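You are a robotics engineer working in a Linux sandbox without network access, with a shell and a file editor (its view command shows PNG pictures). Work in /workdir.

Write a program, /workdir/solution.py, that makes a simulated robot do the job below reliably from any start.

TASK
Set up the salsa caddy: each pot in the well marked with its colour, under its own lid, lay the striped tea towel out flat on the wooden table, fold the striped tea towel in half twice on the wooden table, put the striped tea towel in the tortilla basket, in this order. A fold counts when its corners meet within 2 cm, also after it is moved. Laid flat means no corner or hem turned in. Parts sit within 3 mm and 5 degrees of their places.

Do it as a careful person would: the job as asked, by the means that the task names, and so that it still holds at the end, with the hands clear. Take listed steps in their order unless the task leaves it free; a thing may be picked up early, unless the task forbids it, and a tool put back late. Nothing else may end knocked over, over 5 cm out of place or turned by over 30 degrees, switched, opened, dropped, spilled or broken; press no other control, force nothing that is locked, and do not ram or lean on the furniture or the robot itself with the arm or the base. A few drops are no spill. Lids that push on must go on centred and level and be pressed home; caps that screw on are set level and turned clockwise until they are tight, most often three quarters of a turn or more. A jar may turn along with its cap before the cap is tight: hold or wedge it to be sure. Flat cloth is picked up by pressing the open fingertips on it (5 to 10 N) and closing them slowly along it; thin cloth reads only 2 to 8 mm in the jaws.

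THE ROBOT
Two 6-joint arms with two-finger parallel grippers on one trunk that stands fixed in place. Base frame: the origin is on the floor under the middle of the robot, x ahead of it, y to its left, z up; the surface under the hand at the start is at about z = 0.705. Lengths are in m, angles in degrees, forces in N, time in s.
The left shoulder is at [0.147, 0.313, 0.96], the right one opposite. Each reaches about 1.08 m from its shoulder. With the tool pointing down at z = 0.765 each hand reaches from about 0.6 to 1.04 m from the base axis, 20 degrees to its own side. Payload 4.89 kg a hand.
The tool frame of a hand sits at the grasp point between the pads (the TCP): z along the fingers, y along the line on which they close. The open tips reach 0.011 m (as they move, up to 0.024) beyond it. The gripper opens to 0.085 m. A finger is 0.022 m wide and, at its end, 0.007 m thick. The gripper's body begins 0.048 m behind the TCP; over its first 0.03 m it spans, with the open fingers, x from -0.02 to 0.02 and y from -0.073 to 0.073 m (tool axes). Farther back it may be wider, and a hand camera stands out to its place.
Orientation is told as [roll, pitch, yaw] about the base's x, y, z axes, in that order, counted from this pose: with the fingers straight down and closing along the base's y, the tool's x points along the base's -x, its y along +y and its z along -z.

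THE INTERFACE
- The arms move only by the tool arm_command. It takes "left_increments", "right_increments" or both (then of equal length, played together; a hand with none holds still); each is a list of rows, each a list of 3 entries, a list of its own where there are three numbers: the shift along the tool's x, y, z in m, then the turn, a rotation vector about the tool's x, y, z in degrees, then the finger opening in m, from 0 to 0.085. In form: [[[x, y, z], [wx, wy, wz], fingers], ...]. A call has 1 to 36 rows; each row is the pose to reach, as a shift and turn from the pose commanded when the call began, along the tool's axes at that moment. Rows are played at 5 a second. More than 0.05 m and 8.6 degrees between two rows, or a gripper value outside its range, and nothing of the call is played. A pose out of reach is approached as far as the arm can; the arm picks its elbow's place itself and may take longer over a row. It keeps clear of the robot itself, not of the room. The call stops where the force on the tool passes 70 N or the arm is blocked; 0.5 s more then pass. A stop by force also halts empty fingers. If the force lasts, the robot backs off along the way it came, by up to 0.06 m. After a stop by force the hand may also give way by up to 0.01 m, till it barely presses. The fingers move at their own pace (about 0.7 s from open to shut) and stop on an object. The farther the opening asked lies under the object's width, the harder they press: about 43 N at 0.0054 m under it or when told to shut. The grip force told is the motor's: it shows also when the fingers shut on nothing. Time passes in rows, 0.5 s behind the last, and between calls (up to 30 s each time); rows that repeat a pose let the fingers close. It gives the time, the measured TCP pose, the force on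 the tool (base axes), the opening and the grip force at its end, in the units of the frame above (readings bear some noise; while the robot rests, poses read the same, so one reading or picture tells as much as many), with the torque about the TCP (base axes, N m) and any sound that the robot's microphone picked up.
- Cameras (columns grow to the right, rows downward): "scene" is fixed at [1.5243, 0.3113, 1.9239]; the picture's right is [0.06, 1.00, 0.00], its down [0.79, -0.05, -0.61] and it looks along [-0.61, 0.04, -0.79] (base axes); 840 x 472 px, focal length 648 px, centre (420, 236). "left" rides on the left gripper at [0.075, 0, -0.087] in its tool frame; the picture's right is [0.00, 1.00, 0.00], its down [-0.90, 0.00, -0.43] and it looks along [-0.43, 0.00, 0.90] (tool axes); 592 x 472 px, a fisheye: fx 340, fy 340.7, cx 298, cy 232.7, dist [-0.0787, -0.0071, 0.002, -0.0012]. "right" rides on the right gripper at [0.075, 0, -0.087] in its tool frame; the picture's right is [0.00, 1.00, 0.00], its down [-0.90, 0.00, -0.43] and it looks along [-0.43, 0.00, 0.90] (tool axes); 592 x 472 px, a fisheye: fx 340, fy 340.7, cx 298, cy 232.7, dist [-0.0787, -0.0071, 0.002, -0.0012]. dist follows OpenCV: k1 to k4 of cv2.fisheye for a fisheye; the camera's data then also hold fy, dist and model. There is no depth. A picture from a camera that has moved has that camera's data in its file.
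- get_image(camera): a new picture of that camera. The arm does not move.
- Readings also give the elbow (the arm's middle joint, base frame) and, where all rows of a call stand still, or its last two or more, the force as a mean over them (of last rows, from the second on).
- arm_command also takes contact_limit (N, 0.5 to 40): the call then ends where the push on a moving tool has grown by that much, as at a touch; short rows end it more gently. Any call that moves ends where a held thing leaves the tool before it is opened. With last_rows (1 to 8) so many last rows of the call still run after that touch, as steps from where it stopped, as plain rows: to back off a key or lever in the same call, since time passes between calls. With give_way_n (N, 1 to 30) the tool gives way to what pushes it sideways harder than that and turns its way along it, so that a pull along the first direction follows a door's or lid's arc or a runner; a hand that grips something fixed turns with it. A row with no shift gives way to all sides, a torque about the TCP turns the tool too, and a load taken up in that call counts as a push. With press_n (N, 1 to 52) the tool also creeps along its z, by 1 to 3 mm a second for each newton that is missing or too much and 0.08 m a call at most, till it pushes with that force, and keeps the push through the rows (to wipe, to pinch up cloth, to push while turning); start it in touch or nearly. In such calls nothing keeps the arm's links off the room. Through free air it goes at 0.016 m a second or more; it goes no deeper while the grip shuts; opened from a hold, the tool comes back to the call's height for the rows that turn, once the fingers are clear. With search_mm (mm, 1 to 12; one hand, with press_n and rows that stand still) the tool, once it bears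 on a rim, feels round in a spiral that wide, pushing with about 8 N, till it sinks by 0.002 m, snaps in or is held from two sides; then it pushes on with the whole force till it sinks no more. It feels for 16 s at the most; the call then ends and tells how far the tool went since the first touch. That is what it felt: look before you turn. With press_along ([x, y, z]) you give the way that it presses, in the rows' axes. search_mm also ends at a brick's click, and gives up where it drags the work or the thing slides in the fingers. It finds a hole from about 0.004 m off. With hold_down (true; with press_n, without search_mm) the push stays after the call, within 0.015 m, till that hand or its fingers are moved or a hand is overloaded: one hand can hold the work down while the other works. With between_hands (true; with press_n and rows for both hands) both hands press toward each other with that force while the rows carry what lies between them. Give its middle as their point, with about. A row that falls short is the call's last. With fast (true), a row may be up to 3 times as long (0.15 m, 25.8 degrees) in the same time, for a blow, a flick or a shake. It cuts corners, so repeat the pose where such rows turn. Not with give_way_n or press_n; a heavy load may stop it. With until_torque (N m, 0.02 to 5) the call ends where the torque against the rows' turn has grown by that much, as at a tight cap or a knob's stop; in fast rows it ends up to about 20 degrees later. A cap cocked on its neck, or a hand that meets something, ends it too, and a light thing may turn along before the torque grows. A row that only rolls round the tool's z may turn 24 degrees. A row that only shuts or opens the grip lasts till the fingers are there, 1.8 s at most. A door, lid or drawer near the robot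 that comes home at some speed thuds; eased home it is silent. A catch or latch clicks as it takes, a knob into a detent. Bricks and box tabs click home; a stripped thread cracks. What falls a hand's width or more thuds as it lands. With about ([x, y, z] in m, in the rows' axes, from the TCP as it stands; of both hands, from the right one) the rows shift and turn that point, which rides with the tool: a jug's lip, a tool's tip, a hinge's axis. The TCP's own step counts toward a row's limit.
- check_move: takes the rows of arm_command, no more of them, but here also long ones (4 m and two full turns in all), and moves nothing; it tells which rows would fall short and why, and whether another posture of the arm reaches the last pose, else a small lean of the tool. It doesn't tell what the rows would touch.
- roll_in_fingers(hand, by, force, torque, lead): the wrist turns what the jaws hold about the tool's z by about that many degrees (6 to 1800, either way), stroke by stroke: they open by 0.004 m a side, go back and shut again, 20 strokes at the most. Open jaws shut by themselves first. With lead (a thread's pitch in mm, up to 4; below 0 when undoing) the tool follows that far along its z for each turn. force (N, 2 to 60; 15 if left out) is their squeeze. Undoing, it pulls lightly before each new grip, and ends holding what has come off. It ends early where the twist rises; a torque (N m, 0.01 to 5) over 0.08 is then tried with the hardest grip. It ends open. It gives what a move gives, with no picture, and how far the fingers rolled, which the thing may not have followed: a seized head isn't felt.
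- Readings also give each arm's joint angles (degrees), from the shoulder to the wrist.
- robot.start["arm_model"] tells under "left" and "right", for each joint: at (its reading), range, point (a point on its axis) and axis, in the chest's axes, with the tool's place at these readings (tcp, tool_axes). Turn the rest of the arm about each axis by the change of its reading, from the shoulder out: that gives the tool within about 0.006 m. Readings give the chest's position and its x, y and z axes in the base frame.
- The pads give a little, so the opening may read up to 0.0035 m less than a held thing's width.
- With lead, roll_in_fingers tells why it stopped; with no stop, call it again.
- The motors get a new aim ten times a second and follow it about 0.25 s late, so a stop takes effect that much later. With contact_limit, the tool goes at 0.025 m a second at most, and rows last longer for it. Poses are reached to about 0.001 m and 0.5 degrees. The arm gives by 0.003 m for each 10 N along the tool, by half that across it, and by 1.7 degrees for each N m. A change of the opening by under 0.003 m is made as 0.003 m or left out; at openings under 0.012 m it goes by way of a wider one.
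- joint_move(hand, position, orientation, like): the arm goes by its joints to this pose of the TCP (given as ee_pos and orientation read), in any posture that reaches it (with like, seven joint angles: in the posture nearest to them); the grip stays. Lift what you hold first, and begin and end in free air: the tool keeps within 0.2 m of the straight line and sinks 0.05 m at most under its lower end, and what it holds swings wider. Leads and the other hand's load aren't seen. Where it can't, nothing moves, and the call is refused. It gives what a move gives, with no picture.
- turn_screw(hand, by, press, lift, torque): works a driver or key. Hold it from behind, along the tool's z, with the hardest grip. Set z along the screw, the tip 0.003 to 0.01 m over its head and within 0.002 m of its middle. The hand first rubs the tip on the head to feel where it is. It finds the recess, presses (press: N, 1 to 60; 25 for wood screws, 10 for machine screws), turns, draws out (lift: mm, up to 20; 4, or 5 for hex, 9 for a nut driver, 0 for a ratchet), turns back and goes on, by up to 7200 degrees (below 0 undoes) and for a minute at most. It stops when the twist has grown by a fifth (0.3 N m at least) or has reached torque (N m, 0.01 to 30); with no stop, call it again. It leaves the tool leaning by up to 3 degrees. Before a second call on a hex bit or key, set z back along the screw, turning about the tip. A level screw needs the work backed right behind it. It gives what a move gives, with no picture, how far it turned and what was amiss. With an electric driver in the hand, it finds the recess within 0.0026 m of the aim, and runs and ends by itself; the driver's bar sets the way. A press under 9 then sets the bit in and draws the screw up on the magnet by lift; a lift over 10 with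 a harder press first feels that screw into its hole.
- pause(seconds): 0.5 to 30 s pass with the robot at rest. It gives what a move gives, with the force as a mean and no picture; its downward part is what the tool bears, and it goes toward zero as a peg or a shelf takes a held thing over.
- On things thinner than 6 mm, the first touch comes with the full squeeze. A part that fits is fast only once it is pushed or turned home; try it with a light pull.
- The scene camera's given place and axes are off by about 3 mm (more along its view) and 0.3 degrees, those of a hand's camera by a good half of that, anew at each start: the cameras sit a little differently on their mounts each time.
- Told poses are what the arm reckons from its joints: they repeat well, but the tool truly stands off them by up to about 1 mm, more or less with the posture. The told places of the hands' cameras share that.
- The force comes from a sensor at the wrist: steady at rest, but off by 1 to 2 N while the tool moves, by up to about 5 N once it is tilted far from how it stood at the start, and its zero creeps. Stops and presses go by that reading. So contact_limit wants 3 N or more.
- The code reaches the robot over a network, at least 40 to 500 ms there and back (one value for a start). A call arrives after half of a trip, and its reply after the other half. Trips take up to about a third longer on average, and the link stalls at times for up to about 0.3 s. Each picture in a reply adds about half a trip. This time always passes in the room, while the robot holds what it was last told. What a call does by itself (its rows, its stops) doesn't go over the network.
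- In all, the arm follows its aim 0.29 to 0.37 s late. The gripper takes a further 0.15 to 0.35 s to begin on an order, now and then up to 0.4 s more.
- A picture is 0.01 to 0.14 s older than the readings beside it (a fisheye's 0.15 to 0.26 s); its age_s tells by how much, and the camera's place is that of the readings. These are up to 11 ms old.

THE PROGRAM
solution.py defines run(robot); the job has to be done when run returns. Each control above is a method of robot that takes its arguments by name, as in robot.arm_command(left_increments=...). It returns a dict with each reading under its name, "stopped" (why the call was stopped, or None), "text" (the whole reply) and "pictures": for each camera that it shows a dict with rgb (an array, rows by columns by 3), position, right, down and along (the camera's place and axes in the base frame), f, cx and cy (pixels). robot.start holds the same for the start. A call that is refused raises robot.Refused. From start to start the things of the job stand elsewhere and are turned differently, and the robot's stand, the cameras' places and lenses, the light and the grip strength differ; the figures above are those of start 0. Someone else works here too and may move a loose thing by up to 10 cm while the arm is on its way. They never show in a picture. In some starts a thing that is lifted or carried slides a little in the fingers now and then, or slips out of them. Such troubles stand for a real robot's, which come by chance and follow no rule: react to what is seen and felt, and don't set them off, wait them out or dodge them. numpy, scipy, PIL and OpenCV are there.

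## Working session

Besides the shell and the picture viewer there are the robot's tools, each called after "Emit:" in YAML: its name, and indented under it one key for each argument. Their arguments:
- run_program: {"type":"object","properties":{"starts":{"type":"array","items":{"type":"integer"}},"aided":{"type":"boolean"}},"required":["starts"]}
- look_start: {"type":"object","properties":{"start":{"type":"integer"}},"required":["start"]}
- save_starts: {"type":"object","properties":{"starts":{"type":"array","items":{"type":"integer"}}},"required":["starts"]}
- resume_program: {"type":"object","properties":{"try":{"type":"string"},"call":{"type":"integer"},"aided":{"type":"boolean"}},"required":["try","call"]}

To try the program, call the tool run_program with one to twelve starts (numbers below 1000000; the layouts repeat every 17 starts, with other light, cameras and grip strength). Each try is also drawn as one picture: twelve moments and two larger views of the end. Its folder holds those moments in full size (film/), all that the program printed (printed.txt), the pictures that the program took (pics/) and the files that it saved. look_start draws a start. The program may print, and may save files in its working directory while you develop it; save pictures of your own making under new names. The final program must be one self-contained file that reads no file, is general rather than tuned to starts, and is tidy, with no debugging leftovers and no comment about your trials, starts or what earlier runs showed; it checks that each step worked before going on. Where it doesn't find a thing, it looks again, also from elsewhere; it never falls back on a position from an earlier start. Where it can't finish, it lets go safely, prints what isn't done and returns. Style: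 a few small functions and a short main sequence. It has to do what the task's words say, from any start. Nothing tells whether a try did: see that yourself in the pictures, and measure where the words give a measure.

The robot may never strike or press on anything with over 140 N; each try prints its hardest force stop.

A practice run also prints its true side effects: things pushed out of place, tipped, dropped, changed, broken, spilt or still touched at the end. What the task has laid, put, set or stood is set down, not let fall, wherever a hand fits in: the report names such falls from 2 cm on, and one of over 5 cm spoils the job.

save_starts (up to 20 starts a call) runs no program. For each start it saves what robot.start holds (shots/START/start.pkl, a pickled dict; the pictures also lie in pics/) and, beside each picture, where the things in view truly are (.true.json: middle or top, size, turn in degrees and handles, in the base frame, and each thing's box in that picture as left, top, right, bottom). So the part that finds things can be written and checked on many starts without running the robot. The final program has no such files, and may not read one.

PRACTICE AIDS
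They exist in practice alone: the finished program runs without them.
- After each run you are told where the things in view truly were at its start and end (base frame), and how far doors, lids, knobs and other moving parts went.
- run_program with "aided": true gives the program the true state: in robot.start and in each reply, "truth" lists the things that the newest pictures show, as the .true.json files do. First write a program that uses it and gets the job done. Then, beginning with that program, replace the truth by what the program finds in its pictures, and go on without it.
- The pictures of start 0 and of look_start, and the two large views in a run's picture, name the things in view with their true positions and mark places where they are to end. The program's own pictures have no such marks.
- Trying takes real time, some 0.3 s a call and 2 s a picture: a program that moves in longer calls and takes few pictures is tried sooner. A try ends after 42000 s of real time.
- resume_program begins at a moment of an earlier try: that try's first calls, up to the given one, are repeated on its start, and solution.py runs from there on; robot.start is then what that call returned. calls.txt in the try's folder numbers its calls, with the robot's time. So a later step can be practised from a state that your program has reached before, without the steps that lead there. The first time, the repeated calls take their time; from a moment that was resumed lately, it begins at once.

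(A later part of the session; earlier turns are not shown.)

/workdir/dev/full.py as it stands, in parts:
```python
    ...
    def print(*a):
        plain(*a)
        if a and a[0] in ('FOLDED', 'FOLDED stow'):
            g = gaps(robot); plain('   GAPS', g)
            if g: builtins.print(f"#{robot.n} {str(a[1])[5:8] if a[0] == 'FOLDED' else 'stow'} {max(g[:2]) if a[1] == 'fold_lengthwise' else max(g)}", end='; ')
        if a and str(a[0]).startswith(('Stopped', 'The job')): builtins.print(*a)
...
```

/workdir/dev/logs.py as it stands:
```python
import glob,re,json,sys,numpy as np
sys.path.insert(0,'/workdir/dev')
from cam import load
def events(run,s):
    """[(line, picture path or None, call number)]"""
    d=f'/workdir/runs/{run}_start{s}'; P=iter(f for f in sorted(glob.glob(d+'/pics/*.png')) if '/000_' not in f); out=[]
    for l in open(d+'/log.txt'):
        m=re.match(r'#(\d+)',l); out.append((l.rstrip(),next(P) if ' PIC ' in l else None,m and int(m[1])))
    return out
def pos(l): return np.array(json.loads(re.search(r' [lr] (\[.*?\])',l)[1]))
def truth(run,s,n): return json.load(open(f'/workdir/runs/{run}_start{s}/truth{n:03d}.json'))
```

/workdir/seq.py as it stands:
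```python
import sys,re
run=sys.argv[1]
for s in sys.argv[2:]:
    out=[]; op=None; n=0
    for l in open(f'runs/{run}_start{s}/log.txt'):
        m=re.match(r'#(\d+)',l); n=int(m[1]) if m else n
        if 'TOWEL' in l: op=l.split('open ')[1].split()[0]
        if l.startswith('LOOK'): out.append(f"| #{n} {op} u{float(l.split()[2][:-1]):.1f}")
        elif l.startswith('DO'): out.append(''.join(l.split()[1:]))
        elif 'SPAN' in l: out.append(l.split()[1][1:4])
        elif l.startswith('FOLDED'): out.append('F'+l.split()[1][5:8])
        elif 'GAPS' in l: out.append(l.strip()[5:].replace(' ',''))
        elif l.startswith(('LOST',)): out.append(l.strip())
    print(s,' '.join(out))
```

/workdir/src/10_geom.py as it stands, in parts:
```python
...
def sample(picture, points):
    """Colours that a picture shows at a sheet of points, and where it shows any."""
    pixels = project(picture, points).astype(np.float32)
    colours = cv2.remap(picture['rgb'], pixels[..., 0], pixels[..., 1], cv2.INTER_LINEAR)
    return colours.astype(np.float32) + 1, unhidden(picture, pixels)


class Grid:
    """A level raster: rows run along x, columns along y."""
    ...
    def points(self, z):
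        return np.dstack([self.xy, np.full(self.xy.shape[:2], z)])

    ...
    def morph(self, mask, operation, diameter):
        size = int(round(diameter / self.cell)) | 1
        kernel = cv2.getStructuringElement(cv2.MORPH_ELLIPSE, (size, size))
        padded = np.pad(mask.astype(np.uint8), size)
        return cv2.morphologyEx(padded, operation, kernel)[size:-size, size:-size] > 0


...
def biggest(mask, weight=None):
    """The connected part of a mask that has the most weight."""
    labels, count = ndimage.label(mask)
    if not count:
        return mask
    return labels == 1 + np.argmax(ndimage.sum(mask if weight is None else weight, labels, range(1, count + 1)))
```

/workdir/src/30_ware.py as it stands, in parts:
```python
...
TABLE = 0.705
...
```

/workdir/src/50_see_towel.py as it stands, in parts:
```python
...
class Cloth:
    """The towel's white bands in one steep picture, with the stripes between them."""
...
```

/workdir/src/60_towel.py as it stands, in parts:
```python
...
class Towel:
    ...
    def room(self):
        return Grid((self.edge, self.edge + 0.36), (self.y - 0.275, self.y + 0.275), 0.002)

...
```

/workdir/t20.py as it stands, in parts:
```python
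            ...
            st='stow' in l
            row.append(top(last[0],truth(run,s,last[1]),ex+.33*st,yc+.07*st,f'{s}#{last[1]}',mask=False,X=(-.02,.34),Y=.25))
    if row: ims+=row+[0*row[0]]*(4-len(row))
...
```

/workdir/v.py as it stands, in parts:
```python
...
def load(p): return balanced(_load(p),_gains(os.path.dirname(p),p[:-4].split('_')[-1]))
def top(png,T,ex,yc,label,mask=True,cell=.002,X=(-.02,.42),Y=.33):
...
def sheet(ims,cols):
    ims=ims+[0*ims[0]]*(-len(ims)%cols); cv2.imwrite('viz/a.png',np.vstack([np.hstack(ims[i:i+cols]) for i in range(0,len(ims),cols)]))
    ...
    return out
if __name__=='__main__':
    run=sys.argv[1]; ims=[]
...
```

```bash
cd /workdir; for r in 020 028 029 030 034 035; do echo "== $r"; cat runs/${r}_start39/printed.txt | cut -c1-220; done; cat dev/e28.py dev/e30.py
```

```text
== 020
#6 pinched w 0.0029 0.0029 z [4, 1, 1, 1] 
#7 hang w 0.0029 0.0029 z [52, 49, 52, 53] 10:[8,7,-3] 32:[-12,0,1]
#8 beyond w 0.0029 0.0029 z [-130, -132, -129, -129] 10:[-11,7,-2] 32:[0,-11,0]
#9 drawn w 0.0029 0.0029 z [1, 3, 3, 1] 10:[-2,4,2] 32:[1,-8,-2]
#12 released w 0.0195 0.0195 z [1, 3, 3, 1] 10:[-2,4,2] 32:[1,-8,-2]
== 028
#4 gathered w 0.0128 0.0112 z [1, 3, 3, 1] 10:[-3,4,2] 32:[4,-2,-2]
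#7 raised w 0.0048 0.0035 z [1, 3, 4, 1] 10:[-3,10,2] 32:[3,-1,-3]
#9 opened w 0.0048 0.0397 z [1, 3, 4, 1] 10:[-3,9,2] 32:[3,-1,-3]
#14 regrasped w 0.0048 0.0035 z [1, 3, 3, 1] 10:[-7,15,2] 32:[7,8,-2]
#16 hang w 0.0045 0.0035 z [44, 63, 63, 47] 10:[-8,-6,19] 20:[-23,8,19] 21:[-15,14,0] 30:[-13,1,3] 31:[-5,7,-16] 32:[10,-7,-16]
#17 beyond w 0.0032 0.0035 z [-68, -47, -52, -69] 10:[9,-8,21] 20:[-22,-10,16] 21:[-31,-2,-5] 30:[-5,1,-1] 31:[-14,9,-22] 32:[17,11,-17]
#18 drawn w 0.0032 0.0045 z [1, 1, 5, 3] 10:[20,-5,0] 20:[3,-8,4] 21:[-17,-3,4] 30:[-12,3,2] 31:[-32,8,2] 32:[-15,11,-2]
#21 released w 0.0198 0.0195 z [1, 1, 6, 3] 10:[21,-4,0] 20:[4,-7,5] 21:[-17,-3,5] 30:[-12,3,2] 31:[-33,7,2] 32:[-16,10,-3]
== 029
#1 hang w 0.0045 0.0035 z [43, 52, 51, 47] 10:[-4,-6,9] 20:[-3,12,8] 21:[1,18,-1] 30:[-2,5,4] 31:[2,11,-5] 32:[1,-7,-4]
#2 beyond w 0.0032 0.0035 z [-76, -67, -70, -77] 10:[5,-3,9] 20:[-8,-1,6] 21:[-13,2,-3] 30:[-3,1,-1] 31:[-8,4,-10] 32:[5,2,-7]
#3 drawn w 0.0032 0.0048 z [1, 1, 5, 3] 10:[10,-2,0] 20:[-4,-3,4] 21:[-14,-1,4] 30:[-4,-1,2] 31:[-14,1,2] 32:[0,2,-2]
#6 released w 0.0198 0.0195 z [3, 1, 8, 5] 10:[11,-3,-2] 20:[13,-5,5] 21:[2,-2,7] 30:[-2,1,2] 31:[-13,4,4] 32:[-15,6,-3]
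== 030
#1 drawn w 0.0032 0.0035 z [3, 1, 6, 5] 10:[9,-3,-2] 20:[1,-2,3] 21:[-8,1,5] 30:[-2,0,2] 31:[-11,3,4] 32:[-3,2,-1]
#2 opened w 0.0179 0.0176 z [3, 1, 6, 5] 10:[9,-3,-2] 20:[1,-2,3] 21:[-8,1,5] 30:[-2,0,2] 31:[-11,3,4] 32:[-3,2,-1]
#4 released top 0.722 w 0.0179 0.0176 z [3, 1, 6, 5] 10:[9,-3,-2] 20:[1,-2,3] 21:[-8,1,5] 30:[-2,0,2] 31:[-11,3,4] 32:[-3,2,-1]
== 034
#1 drawn w 0.0032 0.0029 z [1, 1, 4, 2] 10:[14,-3,0] 20:[-5,-4,3] 21:[-19,-1,3] 30:[-4,-1,1] 31:[-18,2,1] 32:[1,3,-2]
#3 released top 0.729 w 0.0253 0.025 z [1, 1, 5, 2] 10:[13,-4,0] 20:[-5,-3,4] 21:[-18,1,4] 30:[-5,-1,1] 31:[-18,3,1] 32:[0,2,-3]
#9 closed w 0.0032 0.0848 z [1, 1, 4, 2] 10:[13,-3,0] 20:[-6,-3,3] 21:[-19,0,3] 30:[-5,0,1] 31:[-18,3,1] 32:[1,3,-2]
#11 hang w 0.0032 0.0848 z [40, 48, 47, 40] 10:[25,3,8] 20:[-11,-3,7] 21:[-36,-6,-1] 30:[-10,2,0] 31:[-35,-1,-8] 32:[1,5,-7]
#13 beyond [[0.824, 0.185, 0.725]] w 0.0029 0.0848 z [5, 1, 1, 1] 10:[18,-6,-4] 20:[-23,3,-4] 21:[-41,9,0] 30:[-20,18,-4] 31:[-38,24,0] 32:[3,15,0]
#14 down [[0.824, 0.185, 0.725]] w 0.0029 0.0848 z [19, 34, 19, 19] 10:[-3,-23,15] 20:[-4,10,0] 21:[-1,33,-15] 30:[5,25,0] 31:[8,48,-15] 32:[9,15,0]
#15 in [[0.824, 0.185, 0.725]] w 0.0029 0.0848 z [5, 5, 5, 7] 10:[-13,-11,0] 20:[-1,17,0] 21:[12,28,0] 30:[5,22,2] 31:[18,33,2] 32:[6,5,2]
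#18 released [[0.816, 0.187, 0.725]] w 0.0176 0.0848 z [5, 5, 5, 6] 10:[-13,-12,0] 20:[-2,16,0] 21:[11,28,0] 30:[5,21,1] 31:[18,33,1] 32:[7,5,1]
== 035
#1 before [[0.824, 0.185, 0.725]] w 0.0032 0.0848 z [1, 1, 4, 2] 10:[13,-2,0] 20:[-4,-3,3] 21:[-17,-1,3] 30:[-5,0,1] 31:[-18,2,1] 32:[-1,3,-2]
#3 over [[0.824, 0.185, 0.725]] w 0.0032 0.0848 z [1, 1, 4, 2] 10:[14,-3,0] 20:[-3,-3,3] 21:[-17,0,3] 30:[-4,-1,1] 31:[-18,2,1] 32:[-1,2,-2]
#5 down [[0.825, 0.185, 0.725]] w 0.0029 0.0848 z [20, 5, 28, 23] 10:[6,-3,-15] 20:[0,-1,8] 21:[-6,2,23] 30:[0,-1,3] 31:[-6,2,18] 32:[0,0,-5]
#6 in [[0.825, 0.185, 0.725]] w 0.0029 0.0848 z [7, 5, 10, 8] 10:[10,-4,-2] 20:[-1,-1,3] 21:[-11,3,5] 30:[-1,-1,1] 31:[-11,3,3] 32:[0,0,-2]
#9 released [[0.825, 0.185, 0.725]] top 0.725 w 0.0198 0.0848 z [7, 5, 10, 8] 10:[10,-4,-2] 20:[0,-2,3] 21:[-10,2,5] 30:[-1,-1,1] 31:[-11,3,3] 32:[-1,1,-2]
def run(robot):
    robot, arms, t = begin(robot)
    for h in SIDE: arms.aim[h] = arms.aim[h]._replace(opening=0)
    l, r = arms.position('left')[:2], arms.position('right')[:2]; t.holding = set(SIDE)
    land(robot, t, (l + r) / 2, heading(l - r), np.linalg.norm(l - r) / 2, WIDE / 2, 0.2, 20)
    t.look()
def basket_at(robot): return [b['middle'] for b in robot.things('tortilla basket') if 'middle' in b]
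def run(robot):
    robot, arms, t = begin(robot)
    cloth = Cloth(arms.picture('left'), t.room()); box = cloth.box(); say(robot, arms, f'start {r3(box.size)} {r3(box.middle)} {box.angle:.1f} {t.basket}')
    xy = box.middle + 0.076 * ray(box.angle)
    nip(robot, t, 'left', xy, box.angle, 6, 0.05)
    b = t.basket; way = ray(b.angle)
    P = lambda d, rise: To(at(b.middle + d * way, TOUCH + rise), b.angle)
    t.holding = {'left'}
    t.carry({'left': [P(-0.17, 0.1)]}, 0.02); say(robot, arms, f'before {basket_at(robot)}')
    t.carry({'left': [P(-0.07, 0.11)]}, 0.02); say(robot, arms, f'over {basket_at(robot)}')
    t.carry({'left': [P(0.02, 0.05)]}, 0.02); say(robot, arms, f'down {basket_at(robot)}')
    t.carry({'left': [P(0.07, 0.025)]}, 0.015); say(robot, arms, f'in {basket_at(robot)}')
    t.carry({'left': [P(0.073, 0.01)]}, 0.015)
    arms.move({'left': [To(opening=0.04)]}); say(robot, arms, 'open')
    t.rise(); say(robot, arms, f'released {basket_at(robot)}')
    t.look_in_basket()
```

```bash
cd /workdir && python3 - <<'E'
import json
for s in range(17):
    T=json.load(open(f'shots/{s}/pics/000_scene.true.json'))['things']
    d={t['name']:t for t in T}
    t=d['wooden table']['top']; b=d.get('tortilla basket')
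    print(s, 'edge',round(t[0]-.35,3),'y',round(t[1]+.256,3), 'basket',b.get('top') or b.get('centre'), b['yaw'], [n for n in d if n not in('wooden table','tortilla basket')][:0])
print([ (t['name'],{k:v for k,v in t.items() if k!='name'}) for t in T if 'towel' in t['name'] or 'basket' in t['name']])
E
python3 seq.py 017 50 51 52 53 54 55 56 57 58 59 60 61
```

```text
0 edge 0.386 y 0.27 basket [0.87, 0.339, 0.709] -99.0 []
1 edge 0.486 y 0.12 basket [0.961, 0.187, 0.709] -96.0 []
2 edge 0.386 y 0.22 basket [0.828, 0.291, 0.709] -85.0 []
3 edge 0.486 y 0.169 basket [0.944, 0.252, 0.709] -80.0 []
4 edge 0.436 y 0.169 basket [0.892, 0.253, 0.709] -99.0 []
5 edge 0.336 y 0.12 basket [0.79, 0.19, 0.709] -87.0 []
6 edge 0.386 y 0.22 basket [0.842, 0.288, 0.709] -78.0 []
7 edge 0.386 y 0.22 basket [0.828, 0.291, 0.709] -82.0 []
8 edge 0.336 y 0.169 basket [0.802, 0.242, 0.709] -81.0 []
9 edge 0.436 y 0.12 basket [0.886, 0.213, 0.709] -87.0 []
10 edge 0.486 y 0.12 basket [0.941, 0.186, 0.709] -94.0 []
11 edge 0.386 y 0.169 basket [0.876, 0.24, 0.709] -90.0 []
12 edge 0.436 y 0.169 basket [0.889, 0.25, 0.709] -84.0 []
13 edge 0.486 y 0.169 basket [0.938, 0.233, 0.709] -98.0 []
14 edge 0.436 y 0.22 basket [0.924, 0.313, 0.709] -102.0 []
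15 edge 0.436 y 0.22 basket [0.89, 0.309, 0.709] -78.0 []
16 edge 0.386 y 0.12 basket [0.872, 0.19, 0.709] -90.0 []
[('striped tea towel', {'centre': [0.587, 0.211, 0.731], 'corners': [[0.567, 0.314, 0.706], [0.516, 0.267, 0.747], [0.62, 0.043, 0.706], [0.684, 0.214, 0.713]], 'top_z': 0.779, 'own_corners': [[0.574, 0.172, 0.706], [0.567, 0.314, 0.706], [0.615, 0.276, 0.706], [0.62, 0.043, 0.706]], 'lies_open': 0.21, 'box': [392, 211, 481, 267]}), ('tortilla basket', {'top': [0.872, 0.19, 0.709], 'size': [0.278, 0.214], 'yaw': -90.0})]
50 | #103 0.21 u19.6 open .35 | #128 0.7 u7.2 open .44 | #153 0.57 u11.7 hem1.0 .34 | #167 0.99 u0.5 Flen [10,5,433,439,432,440] Facr [10,21,16,23,28,15] F [21,29,32,6,18,24]
51 | #19 0.23 u19.9 open .37 | #44 0.48 u12.9 open .44 | #69 0.5 u48.8 hem1.0 .34 | #83 0.98 u0.7 Flen [5,15,435,435,439,431] Facr [47,69,73,67,108,66] LOST FOLD | #119 0.32 u17.1 open .33 | #150 0.66 u13.9 hem1.0 LOST | #157 0.66 u13.8 hem1.0 LOST | #164 0.66 u13.9 open .41 | #189 0.54 u27.8 hem1.0 .34 | #203 0.97 u1.8 stroke1 | #208 0.97 u0.6 Flen [14,30,419,430,440,410] Facr [27,220,178,24,48,197] LOST FOLD | #244 0.33 u17.2 open LOST | #268 0.19 u20.5 open LOST | #292 0.23 u19.0 open
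52 | #109 0.18 u20.4 open LOST | #120 0.19 u20.5 open .39 | #145 0.65 u8.1 hem1.0 .34 | #159 0.99 u0.7 Flen [12,6,433,436,435,434] Facr [7,8,35,32,37,30] LOST FOLD | #195 0.29 u18.1 open .44 | #220 0.56 u10.9 hem1.0 .34 | #234 0.95 u1.7 stroke1 | #239 0.96 u2.7 hem-1.0 .34 | #253 1.0 u0.6 Flen [10,9,427,437,436,428] Facr [6,8,14,7,9,10] F [36,29,58,4,36,29] | #314 0.18 u20.4 open
53 | #19 0.18 u20.1 open .36 | #44 0.28 u18.5 open .34 | #69 0.44 u13.8 hem1.0 .36 | #83 0.95 u2.0 hem-1.0 .33 | #97 0.96 u1.3 hem-1.0 .34 | #111 0.96 u2.9 hem-1.0 .34 | #125 0.97 u2.3 stroke1 | #130 0.92 u2.8 open .44 | #155 0.57 u14.3 hem1.0 .34 | #169 0.97 u1.8 stroke1 | #174 0.97 u2.4 hem-1.0 .34 | #188 0.99 u1.4 stroke1 | #193 1.0 u1.6 hem-1.0 .34 | #207 0.98 u1.3 stroke1 | #212 0.99 u1.6 hem-1.0 .34
54 | #114 0.22 u19.9 open .44 | #139 0.6 u14.0 hem1.0 .33 | #153 0.91 u2.5 hem1.0 .34 | #167 0.98 u1.1 Flen [41,11,436,432,447,421] Facr [87,83,9,17,90,79] LOST FOLD | #203 0.29 u18.0 open LOST | #227 0.21 u19.9 open .30 | #252 0.65 u8.6 hem-1.0 .30 | #266 0.77 u5.8 hem-1.0 .31 | #280 0.8 u5.7 hem-1.0 .31 | #294 0.83 u4.3 hem-1.0 .32 | #308 0.92 u2.0 stroke2 | #316 0.94 u2.5 open .44 | #341 0.55 u23.9 hem1.0
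55 | #19 0.21 u20.1 open .36 | #52 0.47 u13.4 hem-1.0 .35 | #66 0.52 u12.2 hem1.0 .34 | #80 0.97 u1.1 Flen [6,6,436,434,434,436] Facr [2,12,13,16,18,12] F [24,6,5,19,9,24]
56 | #115 0.22 u19.8 open .38 | #140 0.65 u8.9 hem1.0 .34 | #154 0.98 u0.6 LOST FOLD | #160 0.98 u0.7 LOST FOLD | #166 0.98 u0.6 Flen [9,7,433,438,437,434] Facr [7,12,7,2,8,11] F [50,6,43,2,49,8] | #227 0.25 u19.3 open LOST | #251 0.19 u42.2 open LOST | #275 0.18 u20.7 open .33 | #306 0.52 u13.5 open
57 | #19 0.2 u20.2 open .33 | #44 0.36 u16.1 hem-1.0 .32 | #58 0.54 u11.6 hem1.0 .30 | #72 0.98 u0.7 Flen [6,4,429,438,433,434] Facr [11,94,90,5,9,91] F [46,4,38,14,35,11]
58 | #128 0.21 u19.9 open .29 | #153 0.54 u11.3 open .44 | #178 0.61 u12.8 hem1.0 .34 | #192 1.0 u0.7 Flen [6,13,426,436,432,430] Facr [9,18,14,2,12,17] F [16,9,13,12,7,6]
59 | #17 0.2 u20.4 open .32 | #45 0.49 u15.6 open .42 | #70 0.58 u24.6 open .44 | #95 0.58 u15.7 hem1.0 .31 | #109 0.96 u1.8 hem-1.0 .34 | #123 0.99 u0.6 Flen [21,6,434,421,433,421] Facr [23,24,10,31,20,15] F [31,10,5,35,9,27]
60 | #116 0.24 u18.9 open LOST | #140 0.21 u19.6 open LOST | #164 0.2 u20.0 open .35 | #189 0.47 u13.0 hem1.0 .29 | #203 0.89 u2.4 stroke1 | #208 0.9 u2.1 hem-1.0 .33 | #222 0.94 u1.1 Flen [9,8,434,432,439,427] Facr [10,44,23,16,22,29] F [13,30,4,26,28,17] | #283 0.22 u19.5 open .31 | #314 0.41 u19.6 open .34
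61 | #19 0.21 u20.3 open LOST | #43 0.24 u19.0 open .37 | #68 0.82 u5.9 hem1.0 .34 | #82 0.97 u0.9 Flen [11,65,426,432,431,428] Facr [28,68,11,53,74,20] F [34,44,59,31,54,61] | #143 0.22 u19.7 open .31 | #174 0.25 u19.6 open .41 | #199 0.38 u41.1 open .41 | #224 0.48 u34.4 open .42
```

```bash
cd /workdir && cat > t23.py <<'E'
from v import *
def pic(run,s,n):
    for l,p,k in events(run,s):
        if p and k==n: return p
ims=[]
for s,n in ((59,123),(54,167),(61,82),(60,222),(58,192),(53,212)):
    ex,yc=room('017',s); ims.append(top(pic('017',s,n),truth('017',s,n),ex,yc,f'{s}#{n}',mask=False,cell=.001,X=(-.02,.36),Y=.26))
sheet(ims,3)
E
python3 t23.py
```

```text
(no output)
```

View /workdir/viz/a.png

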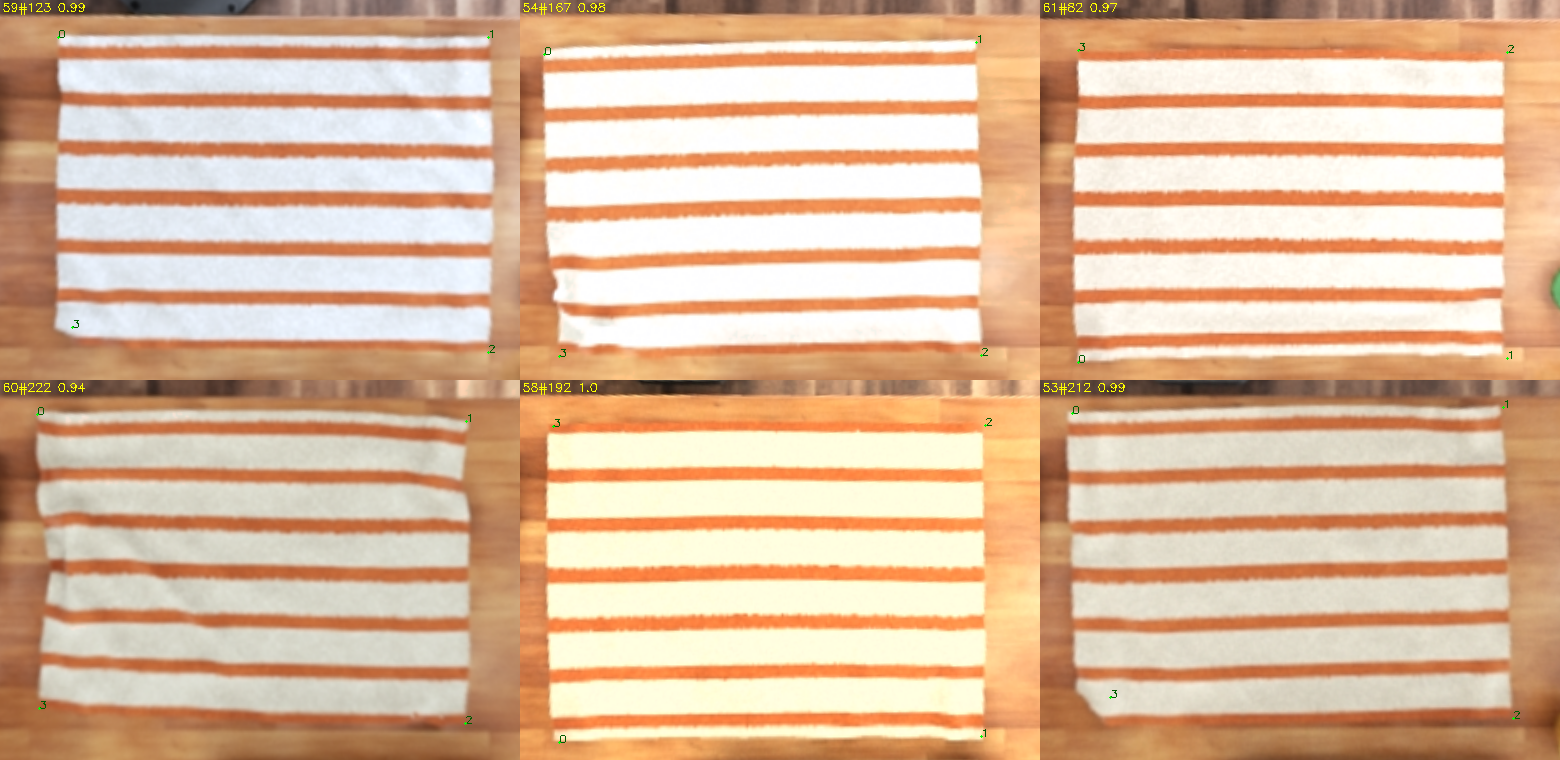

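```bash
cd /workdir && cat > t24.py <<'E'
from v import *
def outline(c,p,z=TABLE+.002):
    g=c.grid; rgb,seen=sample(p,g.points(z)); f=np.log(rgb)
    stripes=c.mask&(c.white_depth<-.003)&(c.depth>.004); wood=seen&(c.depth<-.014)&(c.depth>-.03)
    a,b=f[stripes],f[wood]
    w=np.linalg.solve(np.cov(a.T)+np.cov(b.T)+1e-4*np.eye(3),a.mean(0)-b.mean(0))
    s=(f-b.mean(0))@w/((a.mean(0)-b.mean(0))@w)
    m=g.morph((s>.55)&(c.depth>-.016)|c.mask,cv2.MORPH_CLOSE,.006)
    return biggest(g.morph(m,cv2.MORPH_OPEN,.006)),s
if __name__=='__main__':
  ims=[]
  for s in range(50,62):
    E=events('017',s); ex,yc=room('017',s); last=None
    for l,p,n in E:
        if p: last=(p,n)
        if l.startswith('LOOK') and float(l.split()[1][1:-1])>.93:
            P=load(last[0]); g=Grid((ex-.0,ex+.36),(yc-.275,yc+.275),.002); c=Cloth(P,g); m,sc=outline(c,P)
            im=np.ascontiguousarray(np.uint8((sample(P,g.points(TABLE+.002))[0]-1).clip(0,255))[...,::-1])
            im[m&~c.mask]=(255,0,0)
            cv2.putText(im,f'{s}#{last[1]}',(80,80),0,.4,(0,0,0)); ims.append(im[:180,:275])
  sheet(ims,6); print_(len(ims))
E
python3 t24.py
```

```text
29
```

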